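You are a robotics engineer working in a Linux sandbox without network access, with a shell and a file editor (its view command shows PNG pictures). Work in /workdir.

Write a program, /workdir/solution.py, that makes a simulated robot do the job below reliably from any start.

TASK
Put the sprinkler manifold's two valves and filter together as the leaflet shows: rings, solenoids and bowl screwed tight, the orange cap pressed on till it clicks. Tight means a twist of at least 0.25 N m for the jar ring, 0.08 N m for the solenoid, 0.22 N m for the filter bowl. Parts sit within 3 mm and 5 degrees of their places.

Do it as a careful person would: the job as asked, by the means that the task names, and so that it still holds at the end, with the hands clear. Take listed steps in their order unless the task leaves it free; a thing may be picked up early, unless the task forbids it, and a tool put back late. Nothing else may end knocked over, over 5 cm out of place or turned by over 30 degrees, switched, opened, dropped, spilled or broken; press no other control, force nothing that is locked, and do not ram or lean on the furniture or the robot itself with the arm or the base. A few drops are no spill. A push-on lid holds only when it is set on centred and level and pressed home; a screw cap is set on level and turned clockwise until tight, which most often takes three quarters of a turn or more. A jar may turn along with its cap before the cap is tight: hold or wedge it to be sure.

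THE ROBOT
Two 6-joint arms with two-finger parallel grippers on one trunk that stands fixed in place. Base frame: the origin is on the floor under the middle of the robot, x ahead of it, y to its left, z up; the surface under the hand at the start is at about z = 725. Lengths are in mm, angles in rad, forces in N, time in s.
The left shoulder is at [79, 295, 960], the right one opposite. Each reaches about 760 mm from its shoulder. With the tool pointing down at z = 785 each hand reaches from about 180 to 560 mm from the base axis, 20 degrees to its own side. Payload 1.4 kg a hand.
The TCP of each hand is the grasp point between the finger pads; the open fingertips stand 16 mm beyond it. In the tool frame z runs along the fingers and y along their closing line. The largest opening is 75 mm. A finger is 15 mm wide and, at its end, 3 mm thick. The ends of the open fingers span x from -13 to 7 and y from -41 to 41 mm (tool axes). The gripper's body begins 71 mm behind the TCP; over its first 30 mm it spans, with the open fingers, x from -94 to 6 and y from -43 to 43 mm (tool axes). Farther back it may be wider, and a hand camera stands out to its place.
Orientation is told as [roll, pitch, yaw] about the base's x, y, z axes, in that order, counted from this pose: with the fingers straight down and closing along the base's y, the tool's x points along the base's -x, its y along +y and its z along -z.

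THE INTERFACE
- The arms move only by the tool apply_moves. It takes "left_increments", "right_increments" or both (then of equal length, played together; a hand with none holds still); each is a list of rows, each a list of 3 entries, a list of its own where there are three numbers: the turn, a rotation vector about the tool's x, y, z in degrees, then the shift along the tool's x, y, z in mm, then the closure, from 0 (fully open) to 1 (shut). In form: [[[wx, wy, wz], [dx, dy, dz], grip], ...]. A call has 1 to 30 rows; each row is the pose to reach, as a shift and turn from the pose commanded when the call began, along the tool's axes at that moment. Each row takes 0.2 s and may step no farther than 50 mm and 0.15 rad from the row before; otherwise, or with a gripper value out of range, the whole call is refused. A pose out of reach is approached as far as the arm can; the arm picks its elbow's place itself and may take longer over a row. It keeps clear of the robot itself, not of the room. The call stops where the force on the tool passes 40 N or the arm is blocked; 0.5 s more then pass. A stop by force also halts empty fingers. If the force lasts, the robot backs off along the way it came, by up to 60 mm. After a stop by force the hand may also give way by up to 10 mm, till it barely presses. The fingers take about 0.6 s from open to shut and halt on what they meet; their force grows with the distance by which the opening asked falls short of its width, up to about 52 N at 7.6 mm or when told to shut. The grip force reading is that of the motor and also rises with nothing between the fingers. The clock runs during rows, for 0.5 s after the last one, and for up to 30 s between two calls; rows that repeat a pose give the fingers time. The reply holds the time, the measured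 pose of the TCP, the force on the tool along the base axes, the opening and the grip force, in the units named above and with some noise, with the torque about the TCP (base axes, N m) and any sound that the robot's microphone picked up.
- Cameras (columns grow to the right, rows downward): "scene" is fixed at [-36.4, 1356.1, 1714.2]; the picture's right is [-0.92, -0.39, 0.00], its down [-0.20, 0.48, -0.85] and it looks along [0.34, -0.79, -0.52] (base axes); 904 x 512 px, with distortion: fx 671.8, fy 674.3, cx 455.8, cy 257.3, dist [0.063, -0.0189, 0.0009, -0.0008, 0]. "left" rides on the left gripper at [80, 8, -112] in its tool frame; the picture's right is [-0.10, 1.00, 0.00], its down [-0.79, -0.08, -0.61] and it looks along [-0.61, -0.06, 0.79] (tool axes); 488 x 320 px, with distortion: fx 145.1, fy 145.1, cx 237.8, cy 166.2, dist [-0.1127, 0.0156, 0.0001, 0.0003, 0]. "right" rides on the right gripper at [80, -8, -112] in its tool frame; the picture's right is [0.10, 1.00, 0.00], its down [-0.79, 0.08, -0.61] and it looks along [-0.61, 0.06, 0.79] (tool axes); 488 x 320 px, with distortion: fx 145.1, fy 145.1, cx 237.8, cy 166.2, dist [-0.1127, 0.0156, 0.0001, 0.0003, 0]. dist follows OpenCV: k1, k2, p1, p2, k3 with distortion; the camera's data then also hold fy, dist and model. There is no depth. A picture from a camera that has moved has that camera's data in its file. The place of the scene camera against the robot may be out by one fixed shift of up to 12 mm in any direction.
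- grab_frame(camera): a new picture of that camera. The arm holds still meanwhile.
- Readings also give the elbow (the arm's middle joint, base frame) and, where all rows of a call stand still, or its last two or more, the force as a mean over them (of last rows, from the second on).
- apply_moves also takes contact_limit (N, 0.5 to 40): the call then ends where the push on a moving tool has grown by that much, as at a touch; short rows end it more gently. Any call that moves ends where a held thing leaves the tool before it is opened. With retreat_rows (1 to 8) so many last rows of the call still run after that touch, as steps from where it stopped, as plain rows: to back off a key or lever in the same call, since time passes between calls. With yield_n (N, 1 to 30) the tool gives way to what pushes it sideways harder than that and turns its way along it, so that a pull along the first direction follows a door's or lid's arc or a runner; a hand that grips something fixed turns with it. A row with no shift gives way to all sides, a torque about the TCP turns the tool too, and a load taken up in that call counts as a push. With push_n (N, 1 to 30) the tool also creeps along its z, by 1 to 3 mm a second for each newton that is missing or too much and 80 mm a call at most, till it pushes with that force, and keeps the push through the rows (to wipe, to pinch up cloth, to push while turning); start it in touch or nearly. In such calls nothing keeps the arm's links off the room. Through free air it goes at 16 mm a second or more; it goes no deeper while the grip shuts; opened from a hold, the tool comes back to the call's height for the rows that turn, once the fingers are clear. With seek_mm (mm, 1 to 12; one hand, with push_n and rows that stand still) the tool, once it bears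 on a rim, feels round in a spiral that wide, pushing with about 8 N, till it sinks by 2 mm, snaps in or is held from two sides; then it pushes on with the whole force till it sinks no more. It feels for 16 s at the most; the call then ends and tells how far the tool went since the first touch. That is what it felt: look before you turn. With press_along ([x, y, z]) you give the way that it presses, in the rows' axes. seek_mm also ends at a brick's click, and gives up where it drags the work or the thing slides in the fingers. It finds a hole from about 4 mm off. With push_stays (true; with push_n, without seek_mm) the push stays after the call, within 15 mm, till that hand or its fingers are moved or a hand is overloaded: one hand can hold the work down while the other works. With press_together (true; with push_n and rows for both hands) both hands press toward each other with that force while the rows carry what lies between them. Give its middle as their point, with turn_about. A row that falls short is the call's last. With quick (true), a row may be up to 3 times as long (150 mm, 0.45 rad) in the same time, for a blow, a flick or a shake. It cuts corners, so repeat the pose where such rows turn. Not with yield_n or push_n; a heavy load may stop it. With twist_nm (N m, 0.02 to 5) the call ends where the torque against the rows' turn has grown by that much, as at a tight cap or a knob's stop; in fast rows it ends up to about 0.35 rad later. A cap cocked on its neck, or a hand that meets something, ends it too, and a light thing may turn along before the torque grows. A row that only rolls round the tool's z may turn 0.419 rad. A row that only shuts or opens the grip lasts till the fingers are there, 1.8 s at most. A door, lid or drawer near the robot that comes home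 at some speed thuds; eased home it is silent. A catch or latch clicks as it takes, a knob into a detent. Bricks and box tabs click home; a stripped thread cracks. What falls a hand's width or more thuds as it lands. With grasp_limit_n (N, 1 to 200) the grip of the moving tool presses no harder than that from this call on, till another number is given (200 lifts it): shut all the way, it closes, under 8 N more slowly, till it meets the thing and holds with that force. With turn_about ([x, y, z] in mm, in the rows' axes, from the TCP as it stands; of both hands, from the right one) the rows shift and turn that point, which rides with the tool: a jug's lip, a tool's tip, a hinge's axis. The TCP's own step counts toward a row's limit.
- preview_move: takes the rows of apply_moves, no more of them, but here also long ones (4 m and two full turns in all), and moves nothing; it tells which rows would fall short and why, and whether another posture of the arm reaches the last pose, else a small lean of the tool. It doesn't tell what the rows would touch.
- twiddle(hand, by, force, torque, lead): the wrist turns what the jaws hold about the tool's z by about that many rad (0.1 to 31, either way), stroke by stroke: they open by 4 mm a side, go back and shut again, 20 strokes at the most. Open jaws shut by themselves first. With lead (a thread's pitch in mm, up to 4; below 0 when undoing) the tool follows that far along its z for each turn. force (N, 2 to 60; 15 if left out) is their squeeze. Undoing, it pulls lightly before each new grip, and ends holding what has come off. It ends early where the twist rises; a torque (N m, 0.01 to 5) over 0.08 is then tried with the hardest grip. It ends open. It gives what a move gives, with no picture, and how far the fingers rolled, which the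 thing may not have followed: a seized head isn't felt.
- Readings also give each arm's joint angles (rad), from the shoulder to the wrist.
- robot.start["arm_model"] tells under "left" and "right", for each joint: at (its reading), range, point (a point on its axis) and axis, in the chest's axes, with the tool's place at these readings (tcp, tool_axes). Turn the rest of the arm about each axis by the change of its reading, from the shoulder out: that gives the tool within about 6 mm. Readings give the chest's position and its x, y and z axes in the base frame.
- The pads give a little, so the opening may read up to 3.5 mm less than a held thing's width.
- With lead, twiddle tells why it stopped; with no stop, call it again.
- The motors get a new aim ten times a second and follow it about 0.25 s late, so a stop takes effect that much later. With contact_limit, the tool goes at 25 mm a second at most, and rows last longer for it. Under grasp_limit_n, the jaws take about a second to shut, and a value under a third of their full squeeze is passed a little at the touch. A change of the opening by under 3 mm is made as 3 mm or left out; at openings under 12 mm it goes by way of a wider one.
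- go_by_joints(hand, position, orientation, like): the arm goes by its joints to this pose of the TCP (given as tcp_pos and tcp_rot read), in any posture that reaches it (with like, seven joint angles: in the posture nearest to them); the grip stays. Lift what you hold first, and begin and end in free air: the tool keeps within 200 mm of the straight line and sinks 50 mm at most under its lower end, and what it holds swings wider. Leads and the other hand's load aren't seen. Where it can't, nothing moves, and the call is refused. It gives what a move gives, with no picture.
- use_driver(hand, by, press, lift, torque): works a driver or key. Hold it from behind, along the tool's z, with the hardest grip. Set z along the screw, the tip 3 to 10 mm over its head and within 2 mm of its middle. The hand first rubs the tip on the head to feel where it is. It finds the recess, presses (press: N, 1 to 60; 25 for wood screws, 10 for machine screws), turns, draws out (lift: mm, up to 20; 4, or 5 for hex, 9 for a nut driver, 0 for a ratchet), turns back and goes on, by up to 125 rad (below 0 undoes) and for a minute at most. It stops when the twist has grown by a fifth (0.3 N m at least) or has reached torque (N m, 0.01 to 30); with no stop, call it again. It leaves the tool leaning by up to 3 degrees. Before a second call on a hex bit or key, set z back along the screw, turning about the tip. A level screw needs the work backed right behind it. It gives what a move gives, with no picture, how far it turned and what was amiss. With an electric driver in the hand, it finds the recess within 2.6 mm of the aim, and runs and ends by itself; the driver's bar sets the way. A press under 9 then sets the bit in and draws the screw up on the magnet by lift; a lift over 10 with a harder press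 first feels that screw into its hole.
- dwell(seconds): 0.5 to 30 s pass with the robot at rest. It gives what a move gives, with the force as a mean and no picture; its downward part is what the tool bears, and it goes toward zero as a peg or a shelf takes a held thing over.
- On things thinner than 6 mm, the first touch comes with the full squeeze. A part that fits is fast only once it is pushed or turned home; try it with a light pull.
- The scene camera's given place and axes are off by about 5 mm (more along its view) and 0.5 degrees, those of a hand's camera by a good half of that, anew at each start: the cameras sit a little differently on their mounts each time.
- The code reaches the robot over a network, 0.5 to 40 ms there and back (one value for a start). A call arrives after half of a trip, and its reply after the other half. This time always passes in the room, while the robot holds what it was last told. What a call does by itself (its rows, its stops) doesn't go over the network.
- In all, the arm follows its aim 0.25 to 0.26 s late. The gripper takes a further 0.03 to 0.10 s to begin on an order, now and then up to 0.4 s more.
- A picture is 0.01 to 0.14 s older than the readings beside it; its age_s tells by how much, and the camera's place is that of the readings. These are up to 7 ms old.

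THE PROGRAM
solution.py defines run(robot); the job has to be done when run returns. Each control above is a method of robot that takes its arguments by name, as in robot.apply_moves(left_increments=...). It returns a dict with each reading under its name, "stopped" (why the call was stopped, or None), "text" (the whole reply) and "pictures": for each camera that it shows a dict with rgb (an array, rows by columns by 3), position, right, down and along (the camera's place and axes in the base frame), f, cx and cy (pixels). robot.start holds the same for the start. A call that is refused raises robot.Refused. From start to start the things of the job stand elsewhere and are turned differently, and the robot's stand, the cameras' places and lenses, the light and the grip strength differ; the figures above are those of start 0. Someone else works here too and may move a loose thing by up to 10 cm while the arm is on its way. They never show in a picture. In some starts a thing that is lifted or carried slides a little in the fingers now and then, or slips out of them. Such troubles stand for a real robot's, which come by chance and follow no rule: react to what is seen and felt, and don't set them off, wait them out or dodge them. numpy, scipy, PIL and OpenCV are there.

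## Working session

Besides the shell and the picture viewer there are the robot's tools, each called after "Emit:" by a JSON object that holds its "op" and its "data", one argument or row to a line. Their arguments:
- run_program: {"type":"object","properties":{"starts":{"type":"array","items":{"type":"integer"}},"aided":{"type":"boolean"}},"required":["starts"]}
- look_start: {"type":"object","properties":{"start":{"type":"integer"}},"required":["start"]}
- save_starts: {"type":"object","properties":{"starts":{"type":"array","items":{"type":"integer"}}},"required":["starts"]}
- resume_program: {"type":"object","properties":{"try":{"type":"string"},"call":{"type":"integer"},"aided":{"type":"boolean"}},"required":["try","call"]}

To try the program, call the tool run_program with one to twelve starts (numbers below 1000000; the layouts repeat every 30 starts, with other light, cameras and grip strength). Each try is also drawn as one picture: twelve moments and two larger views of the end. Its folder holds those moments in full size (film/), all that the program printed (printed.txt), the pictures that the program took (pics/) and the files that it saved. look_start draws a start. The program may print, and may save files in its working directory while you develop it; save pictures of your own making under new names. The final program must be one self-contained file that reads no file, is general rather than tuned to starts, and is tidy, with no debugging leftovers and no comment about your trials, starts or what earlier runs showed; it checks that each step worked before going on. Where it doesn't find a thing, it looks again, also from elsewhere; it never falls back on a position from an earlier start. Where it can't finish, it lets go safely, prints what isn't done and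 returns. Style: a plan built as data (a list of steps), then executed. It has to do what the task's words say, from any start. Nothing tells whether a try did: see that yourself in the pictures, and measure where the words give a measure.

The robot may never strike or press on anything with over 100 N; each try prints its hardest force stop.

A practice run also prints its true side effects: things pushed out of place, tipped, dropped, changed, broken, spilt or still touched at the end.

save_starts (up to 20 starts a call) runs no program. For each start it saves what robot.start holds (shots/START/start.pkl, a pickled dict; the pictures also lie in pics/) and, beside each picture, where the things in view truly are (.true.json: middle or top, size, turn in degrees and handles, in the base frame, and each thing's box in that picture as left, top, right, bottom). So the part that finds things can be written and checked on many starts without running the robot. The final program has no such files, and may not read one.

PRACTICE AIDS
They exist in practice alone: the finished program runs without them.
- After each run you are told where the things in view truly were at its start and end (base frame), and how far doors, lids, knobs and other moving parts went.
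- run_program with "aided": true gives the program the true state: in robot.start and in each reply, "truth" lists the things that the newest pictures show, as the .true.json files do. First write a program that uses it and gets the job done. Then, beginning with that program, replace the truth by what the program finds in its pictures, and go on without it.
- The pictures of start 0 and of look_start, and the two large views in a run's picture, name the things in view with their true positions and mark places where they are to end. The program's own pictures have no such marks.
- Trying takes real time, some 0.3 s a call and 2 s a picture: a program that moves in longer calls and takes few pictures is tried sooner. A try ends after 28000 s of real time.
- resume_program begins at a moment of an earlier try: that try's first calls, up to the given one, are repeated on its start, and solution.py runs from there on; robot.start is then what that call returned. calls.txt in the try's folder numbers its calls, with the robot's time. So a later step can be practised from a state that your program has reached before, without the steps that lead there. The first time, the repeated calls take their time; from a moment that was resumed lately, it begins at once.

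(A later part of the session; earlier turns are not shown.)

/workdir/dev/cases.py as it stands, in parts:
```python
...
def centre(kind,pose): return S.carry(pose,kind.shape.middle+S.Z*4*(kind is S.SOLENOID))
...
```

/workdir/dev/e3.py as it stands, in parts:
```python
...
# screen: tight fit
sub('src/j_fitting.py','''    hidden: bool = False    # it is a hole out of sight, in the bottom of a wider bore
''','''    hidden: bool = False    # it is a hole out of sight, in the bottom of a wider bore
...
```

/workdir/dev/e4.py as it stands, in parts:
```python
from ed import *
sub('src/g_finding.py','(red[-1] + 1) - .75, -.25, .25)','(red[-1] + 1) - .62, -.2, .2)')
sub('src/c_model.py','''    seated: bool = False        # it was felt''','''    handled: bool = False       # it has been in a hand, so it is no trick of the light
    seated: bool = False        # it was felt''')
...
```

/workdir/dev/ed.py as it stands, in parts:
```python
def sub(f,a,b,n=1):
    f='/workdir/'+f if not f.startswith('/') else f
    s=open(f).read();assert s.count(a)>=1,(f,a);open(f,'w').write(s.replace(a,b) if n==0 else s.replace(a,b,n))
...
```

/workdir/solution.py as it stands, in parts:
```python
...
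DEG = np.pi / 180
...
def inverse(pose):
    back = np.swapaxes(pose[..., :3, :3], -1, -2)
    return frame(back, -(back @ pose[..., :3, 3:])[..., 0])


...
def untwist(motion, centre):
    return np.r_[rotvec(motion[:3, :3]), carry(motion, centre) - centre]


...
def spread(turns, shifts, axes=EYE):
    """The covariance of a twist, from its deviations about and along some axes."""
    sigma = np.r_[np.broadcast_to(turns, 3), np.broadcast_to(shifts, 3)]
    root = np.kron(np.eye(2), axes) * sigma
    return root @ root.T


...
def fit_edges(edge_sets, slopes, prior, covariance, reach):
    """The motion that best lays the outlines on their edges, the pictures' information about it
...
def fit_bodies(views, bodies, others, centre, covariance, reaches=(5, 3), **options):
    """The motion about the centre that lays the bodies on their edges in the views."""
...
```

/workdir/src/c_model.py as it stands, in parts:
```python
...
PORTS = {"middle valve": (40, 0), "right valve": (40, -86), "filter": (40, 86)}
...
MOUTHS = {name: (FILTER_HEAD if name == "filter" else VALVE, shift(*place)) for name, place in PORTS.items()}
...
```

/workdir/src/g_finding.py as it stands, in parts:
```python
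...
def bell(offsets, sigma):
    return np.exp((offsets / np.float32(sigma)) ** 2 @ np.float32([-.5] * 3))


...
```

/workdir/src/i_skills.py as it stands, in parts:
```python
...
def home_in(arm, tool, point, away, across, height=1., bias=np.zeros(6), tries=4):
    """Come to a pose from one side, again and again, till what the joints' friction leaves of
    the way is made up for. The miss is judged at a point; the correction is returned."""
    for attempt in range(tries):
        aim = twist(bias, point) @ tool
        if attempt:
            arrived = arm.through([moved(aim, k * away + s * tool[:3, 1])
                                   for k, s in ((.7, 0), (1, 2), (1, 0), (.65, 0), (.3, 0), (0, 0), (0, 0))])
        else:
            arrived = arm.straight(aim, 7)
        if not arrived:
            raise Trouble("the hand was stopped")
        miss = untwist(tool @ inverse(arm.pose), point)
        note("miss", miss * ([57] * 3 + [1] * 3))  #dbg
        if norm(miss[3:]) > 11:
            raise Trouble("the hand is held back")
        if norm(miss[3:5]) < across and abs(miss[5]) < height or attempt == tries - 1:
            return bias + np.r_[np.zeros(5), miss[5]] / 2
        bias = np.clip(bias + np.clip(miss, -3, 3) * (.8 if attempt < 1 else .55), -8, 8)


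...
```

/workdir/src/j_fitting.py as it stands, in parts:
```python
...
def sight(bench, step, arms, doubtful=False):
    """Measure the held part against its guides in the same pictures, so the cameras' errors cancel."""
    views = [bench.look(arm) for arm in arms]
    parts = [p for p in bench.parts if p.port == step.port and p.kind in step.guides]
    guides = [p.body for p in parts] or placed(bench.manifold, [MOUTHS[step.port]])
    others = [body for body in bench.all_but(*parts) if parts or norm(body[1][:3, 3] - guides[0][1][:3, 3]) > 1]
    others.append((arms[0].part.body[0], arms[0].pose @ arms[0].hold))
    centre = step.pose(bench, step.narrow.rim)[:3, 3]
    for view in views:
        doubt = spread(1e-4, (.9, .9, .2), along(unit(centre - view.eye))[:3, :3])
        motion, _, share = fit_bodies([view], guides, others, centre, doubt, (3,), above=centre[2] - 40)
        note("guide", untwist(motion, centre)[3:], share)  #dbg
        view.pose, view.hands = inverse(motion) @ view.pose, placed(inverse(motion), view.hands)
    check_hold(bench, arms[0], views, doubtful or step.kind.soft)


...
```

```bash
cd /workdir; sed -n 315,331p solution.py; sed -n 227,232p solution.py; sed -n 883,902p solution.py; grep -n "share_found" src/*.py; awk 'length>135{print NR": "$0}' solution.py; sed -n 1816,1985p solution.py
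```

```text
def manifold_bodies():
    outlet = Lathe([(0, 0, HOUSING), (14, 0), (14, 11), (12.5, 11), (12.5, 75)], 24)
    pipe = [(0, -109, PIPE), (16, -109)]
    for start in (-64.4, 21.6):
        pipe += [(16, start), (12.6, start), (12.6, start + 42.8), (16, start + 42.8)]
    pipe = Lathe(pipe + [(16, 107.7), (0, 107.7)], 20, 8)
    bodies = [(Box((-12, 102), (-122, 122), (0, 5), PLATE, (25, 50, 1)), frame()),
              (pipe, frame(turn(X, -90 * DEG), (86.3, 0, 21)))]
    for name, (x, y) in PORTS.items():
        bodies += [MOUTHS[name],
                   (outlet, frame(turn(Y, 90 * DEG), (-9.7, y, 21))),
                   (Box((-6.6, 2.2), (y - 35.2, y - 16.6), (5, 5.2), LABEL, (4, 6, 1)), frame())]
    return bodies


BOARD, MANIFOLD = board_bodies(), manifold_bodies()
TABLE = [(Box((-350, 330), (-600, 600), (-60, -BOARD_THICK), CLOTH), frame())]
    def outline(self, eye):
        pieces = []
        for i, n in enumerate(self.counts):
            spans = [(-1, 1)] * 3
            spans[i] = (2 * np.arange(n) + 1) / n - 1
            pieces.append((self.middle + np.stack(grid(*spans), 1) * self.half,
    def find_fingers(self, views):
        """Measure the camera's place on the hand by the outline of the open fingers."""
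        lines = [np.add(line, (0, FULL_OPENING / 2, 0)) for line in FINGER_OUTLINE] + [np.array(MOTOR_OUTLINE)]
        share = np.linspace(.12, .88, 7)[:, None]
        sides = [(a * [1, s, 1], b * [1, s, 1])[::s] for line in lines for a, b in zip(line, line[1:]) for s in (1, -1)]
        points = np.vstack([a + share * (b - a) for a, b in sides])
        directions = np.repeat([unit(b - a) for a, b in sides], len(share), 0)
        colours = np.repeat([[(28, 28, 28)], [(110, 110, 100)]], len(points), 1).astype(float)
        motion = frame()
        for reach in (8, 5, 3):
            found = [Edges(v, carry(v.pose @ inverse(self.mount) @ motion, points),
                           directions @ (v.pose @ inverse(self.mount))[:3, :3].T,
                           np.full(len(points), 3.), reach, colours) for v in views]
            slopes = np.vstack([e.slopes(e.view.eye) @ np.kron(np.eye(2), e.view.pose[:3, :3]) for e in found])
            in_camera = inverse(self.mount) @ motion @ self.mount
            x, _, share_found = fit_edges(found, slopes, untwist(inverse(in_camera), np.zeros(3)),
                                          spread(.3 * DEG, 2.5) * len(views) ** -1, reach)
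            motion = self.mount @ twist(x) @ in_camera @ inverse(self.mount)
        self.mount = inverse(motion) @ self.mount

src/e_arm.py:320:            x, _, share_found = fit_edges(found, slopes, untwist(inverse(in_camera), np.zeros(3)),
src/e_arm.py:323:        note("fingers", self.hand, untwist(motion, np.zeros(3)) * ([57] * 3 + [1] * 3), share_found)  #dbg
1264:         self.bare = (bell(offsets, sigma) + .02 * bell(offsets + np.float32(.2 * X), sigma * np.float32([3, 1.5, 1.5]))) / sigma.prod(-1)
# ---------------------------------------------------------------- taking and setting down

def refit(bench, part, views, doubt, centre=None, reaches=(5, 3)):
    """Fit a part's pose to pictures; tell the share of its outline that was found."""
    centre = part.middle if centre is None else centre
    motion, _, share = fit_bodies(views, [part.body], bench.all_but(part), centre, doubt, reaches)
    part.pose = motion @ part.pose
    return share


def tool_for(target, hold, near):
    """The tool's pose that brings a held part to the target, rolled to be most like another."""
    m = target[:3, :3].T @ near[:3, :3] @ hold[:3, :3]
    return target @ frame(turn(Z, np.arctan2(m[1, 0] - m[0, 1], m[0, 0] + m[1, 1]))) @ inverse(hold)


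def home_in(arm, tool, point, away, across, height=1., bias=np.zeros(6), tries=4):
    """Come to a pose from one side, again and again, till what the joints' friction leaves of
    the way is made up for. The miss is judged at a point; the correction is returned."""
    for attempt in range(tries):
        aim = twist(bias, point) @ tool
        if attempt:
            arrived = arm.through([moved(aim, k * away + s * tool[:3, 1])
                                   for k, s in ((.7, 0), (1, 2), (1, 0), (.65, 0), (.3, 0), (0, 0), (0, 0))])
        else:
            arrived = arm.straight(aim, 7)
        if not arrived:
            raise Trouble("the hand was stopped")
        miss = untwist(tool @ inverse(arm.pose), point)
        if norm(miss[3:]) > 11:
            raise Trouble("the hand is held back")
        if norm(miss[3:5]) < across and abs(miss[5]) < height or attempt == tries - 1:
            return bias + np.r_[np.zeros(5), miss[5]] / 2
        bias = np.clip(bias + np.clip(miss, -3, 3) * (.8 if attempt < 1 else .55), -8, 8)


def clear_of(bench, arm, tool, openings, wanted, way=None):
    """The nearest pose on the fingers' straight way out of a pose at which they have room."""
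    backs = moved(tool, np.arange(25, 106, 10)[:, None] * (way_out(tool) if way is None else way))
    angles, obstacles = arm.angles_for(backs), bench.obstacles()
    room, apart = np.min([bench.rooms(arm, angles, obstacles, opening) for opening in openings], 0).T
    return backs[np.where((slack(angles) > .02) & (apart > -25), np.minimum(room, wanted), -np.inf).argmax()]


def come_near(bench, arm, tool, opening):
    bench.park(bench.other(arm))
    arm.set_opening(opening)
    bench.travel(arm, clear_of(bench, arm, tool, [opening], 11))


def withdraw(bench, arm):
    arm.straight(clear_of(bench, arm, arm.aim, (0, 25, 50, FULL_OPENING), 7), 8)


def held_at(kind, tool, pose, grip):
    """A part's pose in the tool's frame once the fingers have brought it into their middle."""
    hold = inverse(tool) @ pose @ shift(*kind.shape.middle)
    if abs(hold[1, 2]) > .7:
        return inverse(grip)
    axis = unit(hold[:3, 2] * [1, 0, 1])
    place = hold[:3, 3] * [1, 0, 1] + inverse(grip)[:3, 3] * Y
    return frame(np.stack([np.cross(Y, axis), Y, axis], 1), place) @ shift(*-kind.shape.middle)


def reach_for(bench, part, leg):
    """Bring the open fingers round a part, if it is still there; the grip is returned."""
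    grip = inverse(part.pose) @ leg.take
    come_near(bench, leg.arm, leg.take, open_width(leg.radius))
    view = bench.look(leg.arm)
    here, *others = Finder(bench, part.kind, [Evidence(view, bench, (part,))], (part,)).around(part.pose)
    best = max([here] + [o for o in others if o.likely and o.worth > 3 * here.worth], key=lambda find: find.worth)
    offset, cosine = Part(part.kind, best.pose).middle - part.middle, best.pose[:3, 2] @ part.axis
    if best.quality + best.share < 0 or norm(offset) > 12 or (abs(cosine) if part.kind.reversible else cosine) < .9:
        raise Missed(f"the {part.kind.name} has moved")
    line = unit(part.middle - view.eye)
    offset -= line * (offset @ line)
    if norm(offset) > 2.5:
        # Where the pictures disagree, the one from this hand tells best where the fingers must go.
        part.pose = moved(part.pose, offset)
        refit(bench, part, [view], spread(.3 * DEG, (1, 1, 1 + norm(offset) / 2), along(line)[:3, :3]))
    else:
        refit(bench, part, part.views + [view], spread(.3 * DEG, (1, 1, .3)))
    tool, part.views = part.pose @ grip, []
    home_in(leg.arm, tool, tool[:3, 3], 6 * way_out(tool), 1.3, .9, tries=3)
    return grip


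def take(bench, part, leg):
    arm, kind = leg.arm, part.kind
    grip = reach_for(bench, part, leg)
    arm.squeeze(kind.squeeze)
    if not max(2 * leg.radius - 5, 1) < arm["opening"] < 2 * leg.radius + 2:
        raise Missed(f"the fingers missed the {kind.name}")
    bench.look(arm)
    arm.part, arm.width, arm.hold = part, arm["opening"], held_at(kind, arm.pose, part.pose, grip)
    arm.holds, part.handled, part.seated = [arm.hold], True, False
    if not arm.straight(moved(arm.aim, 22 * Z), 6):
        raise Trouble(f"the {kind.name} does not come away")


def unseat(bench, part):
    """On its stand a soft ring's wall cannot be got at. It is pinched across and worked up and
    sideways, twisting to and fro, so that it comes to lie askew."""
    part.pose = frame(EYE, part.middle - part.kind.shape.middle)
    _, leg = Stance(bench, Grips(pinches(part.kind)), part.pose, bench.obstacles(part)).best(3)
    if leg is None:
        raise Trouble(f"no way to take the {part.kind.name}")
    arm, share = leg.arm, np.arange(1, 71) / 70
    reach_for(bench, part, leg)
    arm.squeeze(7, 2 * leg.radius - 8)
    aside = arm.aim[:3, 1] * bench.random.choice((-1, 1))
    turns = np.outer(np.arccos(np.cos(14 * np.pi * share)) / np.pi, -20 * DEG * Z)
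    tools = twist(np.c_[turns, np.outer(share, 14 * Z) + np.outer(share ** 2, 10 * aside)], part.middle) @ arm.aim
    for stroke in np.split(tools, 7):
        arm.through(stroke)
    arm.set_opening(open_width(leg.radius))
    withdraw(bench, arm)


def check_hold(bench, arm, views, doubtful=False):
    """Measure the held part. It is taken to sit as it was gripped, unless the pictures are clearly
    better met if it has slid between the pads or, where in doubt, swung about the closing line."""
    part, tool, others = arm.part, arm.pose, bench.all_but(arm.part)
    slips = [(0, 0, 0, 4 * np.cos(a), 0, 4 * np.sin(a)) for a in np.arange(6) * 60 * DEG]
    slips += [(0, swing * DEG, 0, 0, 0, 0) for swing in (-12, 0, 12) if doubtful]
    guesses = [(hold, .5, .5, 0) for hold in arm.holds]
    guesses += [(hold, 3 if doubtful else 1.5, 2, 3 if doubtful else 6) for hold in twist(np.array(slips), 8 * Z) @ arm.holds[0]]
    fits = []
    for hold, swing, slide, margin in guesses:
        doubt = spread(np.array([.5, swing, .5]) * DEG, (slide, .6, slide), tool[:3, :3])
        motion = fit_bodies(views, [(part.kind.shape, tool @ hold)], others, carry(tool, 8 * Z), doubt, (4 + bool(margin), 3))[0]
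        pose = motion @ tool @ hold
        fits.append((outline_met(views, (part.kind.shape, pose), others) - margin, margin, pose))
    _, slid, part.pose = max(fits, key=lambda fit: fit[0])
    arm.hold = inverse(tool) @ part.pose
    arm.holds[1:] = [arm.hold] if slid else arm.holds[1:]


def watch(bench, arm, point):
    """Bring the other hand's camera to where it sees a point from the side."""
    watcher = bench.other(arm)
    own = unit((point - (arm.pose @ arm.mount)[:3, 3]) * [1, 1, 0])
    choices = []
    for cost, tool in islice(bench.viewpoints(watcher, point, 160, 35 * DEG, -30 * DEG * watcher.side), 30):
        sight = unit((point - (tool @ watcher.mount)[:3, 3]) * [1, 1, 0])
        choices.append((cost + 3 * (sight @ own) ** 2, tool))
    if not choices:
        return []
    bench.travel(watcher, min(choices, key=lambda choice: choice[0])[1])
    return [watcher]


def let_go(arm):
    """Take the strain off the arm and open the fingers."""
    part, arm.part = arm.part, None
    part.pose = arm.pose @ arm.hold
    arm.through([arm.pose])
    arm.set_opening(open_width(arm["opening"] / 2 + 1 + part.kind.soft))


def set_down(bench, leg):
    arm, part = leg.arm, leg.arm.part
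    bench.travel(arm, moved(tool_for(leg.target, arm.hold, leg.put), 20 * Z))
    check_hold(bench, arm, [bench.look(arm)])
    arm.straight(moved(tool_for(leg.target, arm.hold, leg.put), -3.5 * Z), 5)
    let_go(arm)
    part.pose = frame(leg.target[:3, :3], np.r_[part.pose[:2, 3], leg.target[2, 3]])
    withdraw(bench, arm)
```

```bash
cd /workdir/dev; cat > e30.py <<'EOF'
from ed import *
sub('src/c_model.py','for name, (x, y) in PORTS.items():\n        bodies += [MOUTHS','for name, (_, y) in PORTS.items():\n        bodies += [MOUTHS')
sub('src/e_arm.py','''            x, _, share_found = fit_edges(found, slopes, untwist(inverse(in_camera), np.zeros(3)),
                                          spread(.3 * DEG, 2.5) * len(views) ** -1, reach)''','''            x = fit_edges(found, slopes, untwist(inverse(in_camera), np.zeros(3)),
                          spread(.3 * DEG, 2.5) / len(views), reach)[0]''')
sub('src/e_arm.py',' + [1] * 3), share_found)  #dbg',' + [1] * 3))  #dbg')
sub('src/j_fitting.py','motion, _, share = fit_bodies([view], guides, others, centre, doubt, (3,), above=centre[2] - 40)','motion = fit_bodies([view], guides, others, centre, doubt, (3,), above=centre[2] - 40)[0]')
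sub('src/j_fitting.py','untwist(motion, centre)[3:], share)  #dbg','untwist(motion, centre)[3:])  #dbg')
sub('src/g_finding.py','        self.bare = (bell(offsets, sigma) + .02 * bell(offsets + np.float32(.2 * X), sigma * np.float32([3, 1.5, 1.5]))) / sigma.prod(-1)','        shadow = bell(offsets + np.float32(.2 * X), sigma * np.float32([3, 1.5, 1.5]))\n        self.bare = (bell(offsets, sigma) + .02 * shadow) / sigma.prod(-1)')
EOF
python e30.py; python build.py; python lint.py; sed -n 1245,1275p ../solution.py; cp -r ../src ../tmp/src_v9; cp ../solution.py ../tmp/clean_v9.py; cat dry.py | head -20
```

```text
UNDEFINED self in top
UNDEFINED bench in top
UNDEFINED part in top
unused global run
unused local snap_on 2237 {'step'}
unused local outline 227 {'eye'}
unused attrs []
long lines 0 131
        self.view, self.seen = view, tones(view.image)
        self.rays = view.rays(view.pixels(2))
        depth, colours, owners = (self.image(a) for a in cast(
            placed(bench.board, TABLE) + bench.fixture(*sought), view.eye, self.rays))
        self.depth, self.weight = np.minimum(depth, 1e4), np.isfinite(colours[..., 0]).astype(np.float32)
        seen, bare = cv2.resize(self.seen, None, None, .5, .5, cv2.INTER_AREA), tones(np.nan_to_num(colours))
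        # The table's and the board's own tones follow the picture, with its blotches and soft shadows.
        close = (depth < 500) & (self.weight > 0)
        for owner in (0, 1):
            area = (owners == owner)[..., None].astype(np.float32)
            if (close & (owners == owner)).any():
                bare += area * np.median((seen - bare)[close & (owners == owner)], 0)
            for width, sigma in ((10, (.35, .04, .035)), (5, (.2, .035, .03)), (2.5, (.1, .03, .025))):
                alike = area * bell(seen - bare, sigma)[..., None]
                bare += area * blurred(alike * (seen - bare), width) / (blurred(alike, width)[..., None] + .03)
        bare, built = blurred(self.enlarged(bare), .7), cv2.dilate(np.float32(owners > 1), np.ones((3, 3)))
        steep = np.hypot(*np.gradient(bare, axis=(0, 1))) * 1.2
        sigma = steep + np.float32([.07, .03, .025]) + self.enlarged(built)[..., None] * np.float32([.25, .04, .03])
        offsets = self.seen - bare
        shadow = bell(offsets + np.float32(.2 * X), sigma * np.float32([3, 1.5, 1.5]))
        self.bare = (bell(offsets, sigma) + .02 * shadow) / sigma.prod(-1)
        even = np.exp(-(cv2.dilate(norm(steep), np.ones((5, 5))) / .05) ** 2)
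        self.mirrored = .3 * even * bell(offsets + np.float32(.3 * X), (.17, .07, .05))
        self.weight *= 1 - .5 * built
        self.cover(view.hands + bench.scenery(*sought)[1:] + placed(bench.board, SURROUNDINGS))

    def image(self, values):
        return values.reshape(*self.view.size // 2, *values.shape[1:]).swapaxes(0, 1).astype(np.float32)

    def enlarged(self, image):
        return cv2.resize(image.astype(np.float32), tuple(self.view.size))
"""the whole job on a kinematic mock with simple parts"""
from mock import *
import job
D='/workdir/tmp/dry'+sys.argv[1];os.makedirs(D,exist_ok=True);os.chdir(D)
i=int(sys.argv[1]);rng=np.random.default_rng(1);SLIP=float(sys.argv[2]) if len(sys.argv)>2 else 0
class World(Mock):
    def __init__(s,i):
        super().__init__(i);s.parts=[S.Part(KIND[t['name']],true_pose(t)[0]) for t in truth_of(i) if t['name'] in KIND];s.held={};s.extra=lambda:[p.body for p in s.parts];s.st.update(stopped=None,text='');s.port={}
    def step(s,p):
        for st in S.PLAN:
            if st.kind is p.kind and S.norm((p.middle-S.carry(s.B,(*S.PORTS[st.port],0)))[:2])<8: return st
    def settle(s,p):
        st=s.step(p);z=p.middle[2]-p.kind.shape.middle[2]-737
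        if st: p.pose=s.B@S.shift(*S.PORTS[st.port],np.clip(z,st.home or st.rest,st.rest))
        elif p.kind.soft and S.norm((p.middle-S.carry(s.B,S.GASKET_STAND))[:2])<30: p.pose=s.B@S.shift(-60,-200,0)
        else:
            L=S.carry(S.inverse(s.B),p.middle);f=737 if (abs(L[:2])<S.BOARD_HALF).all() else 725
            p.pose=S.lowered(p.kind,S.frame(S.EYE,p.pose[:3,3]) if p.axis[2]>.9 else p.pose,f)
    def apply_moves(s,**k):
        h='left' if 'left_increments' in k else 'right';before=s.cmd[h];super().apply_moves(**k);s.st.update(stopped=None,text='');T=s.cmd[h];w=s.st[h+'_opening']
```

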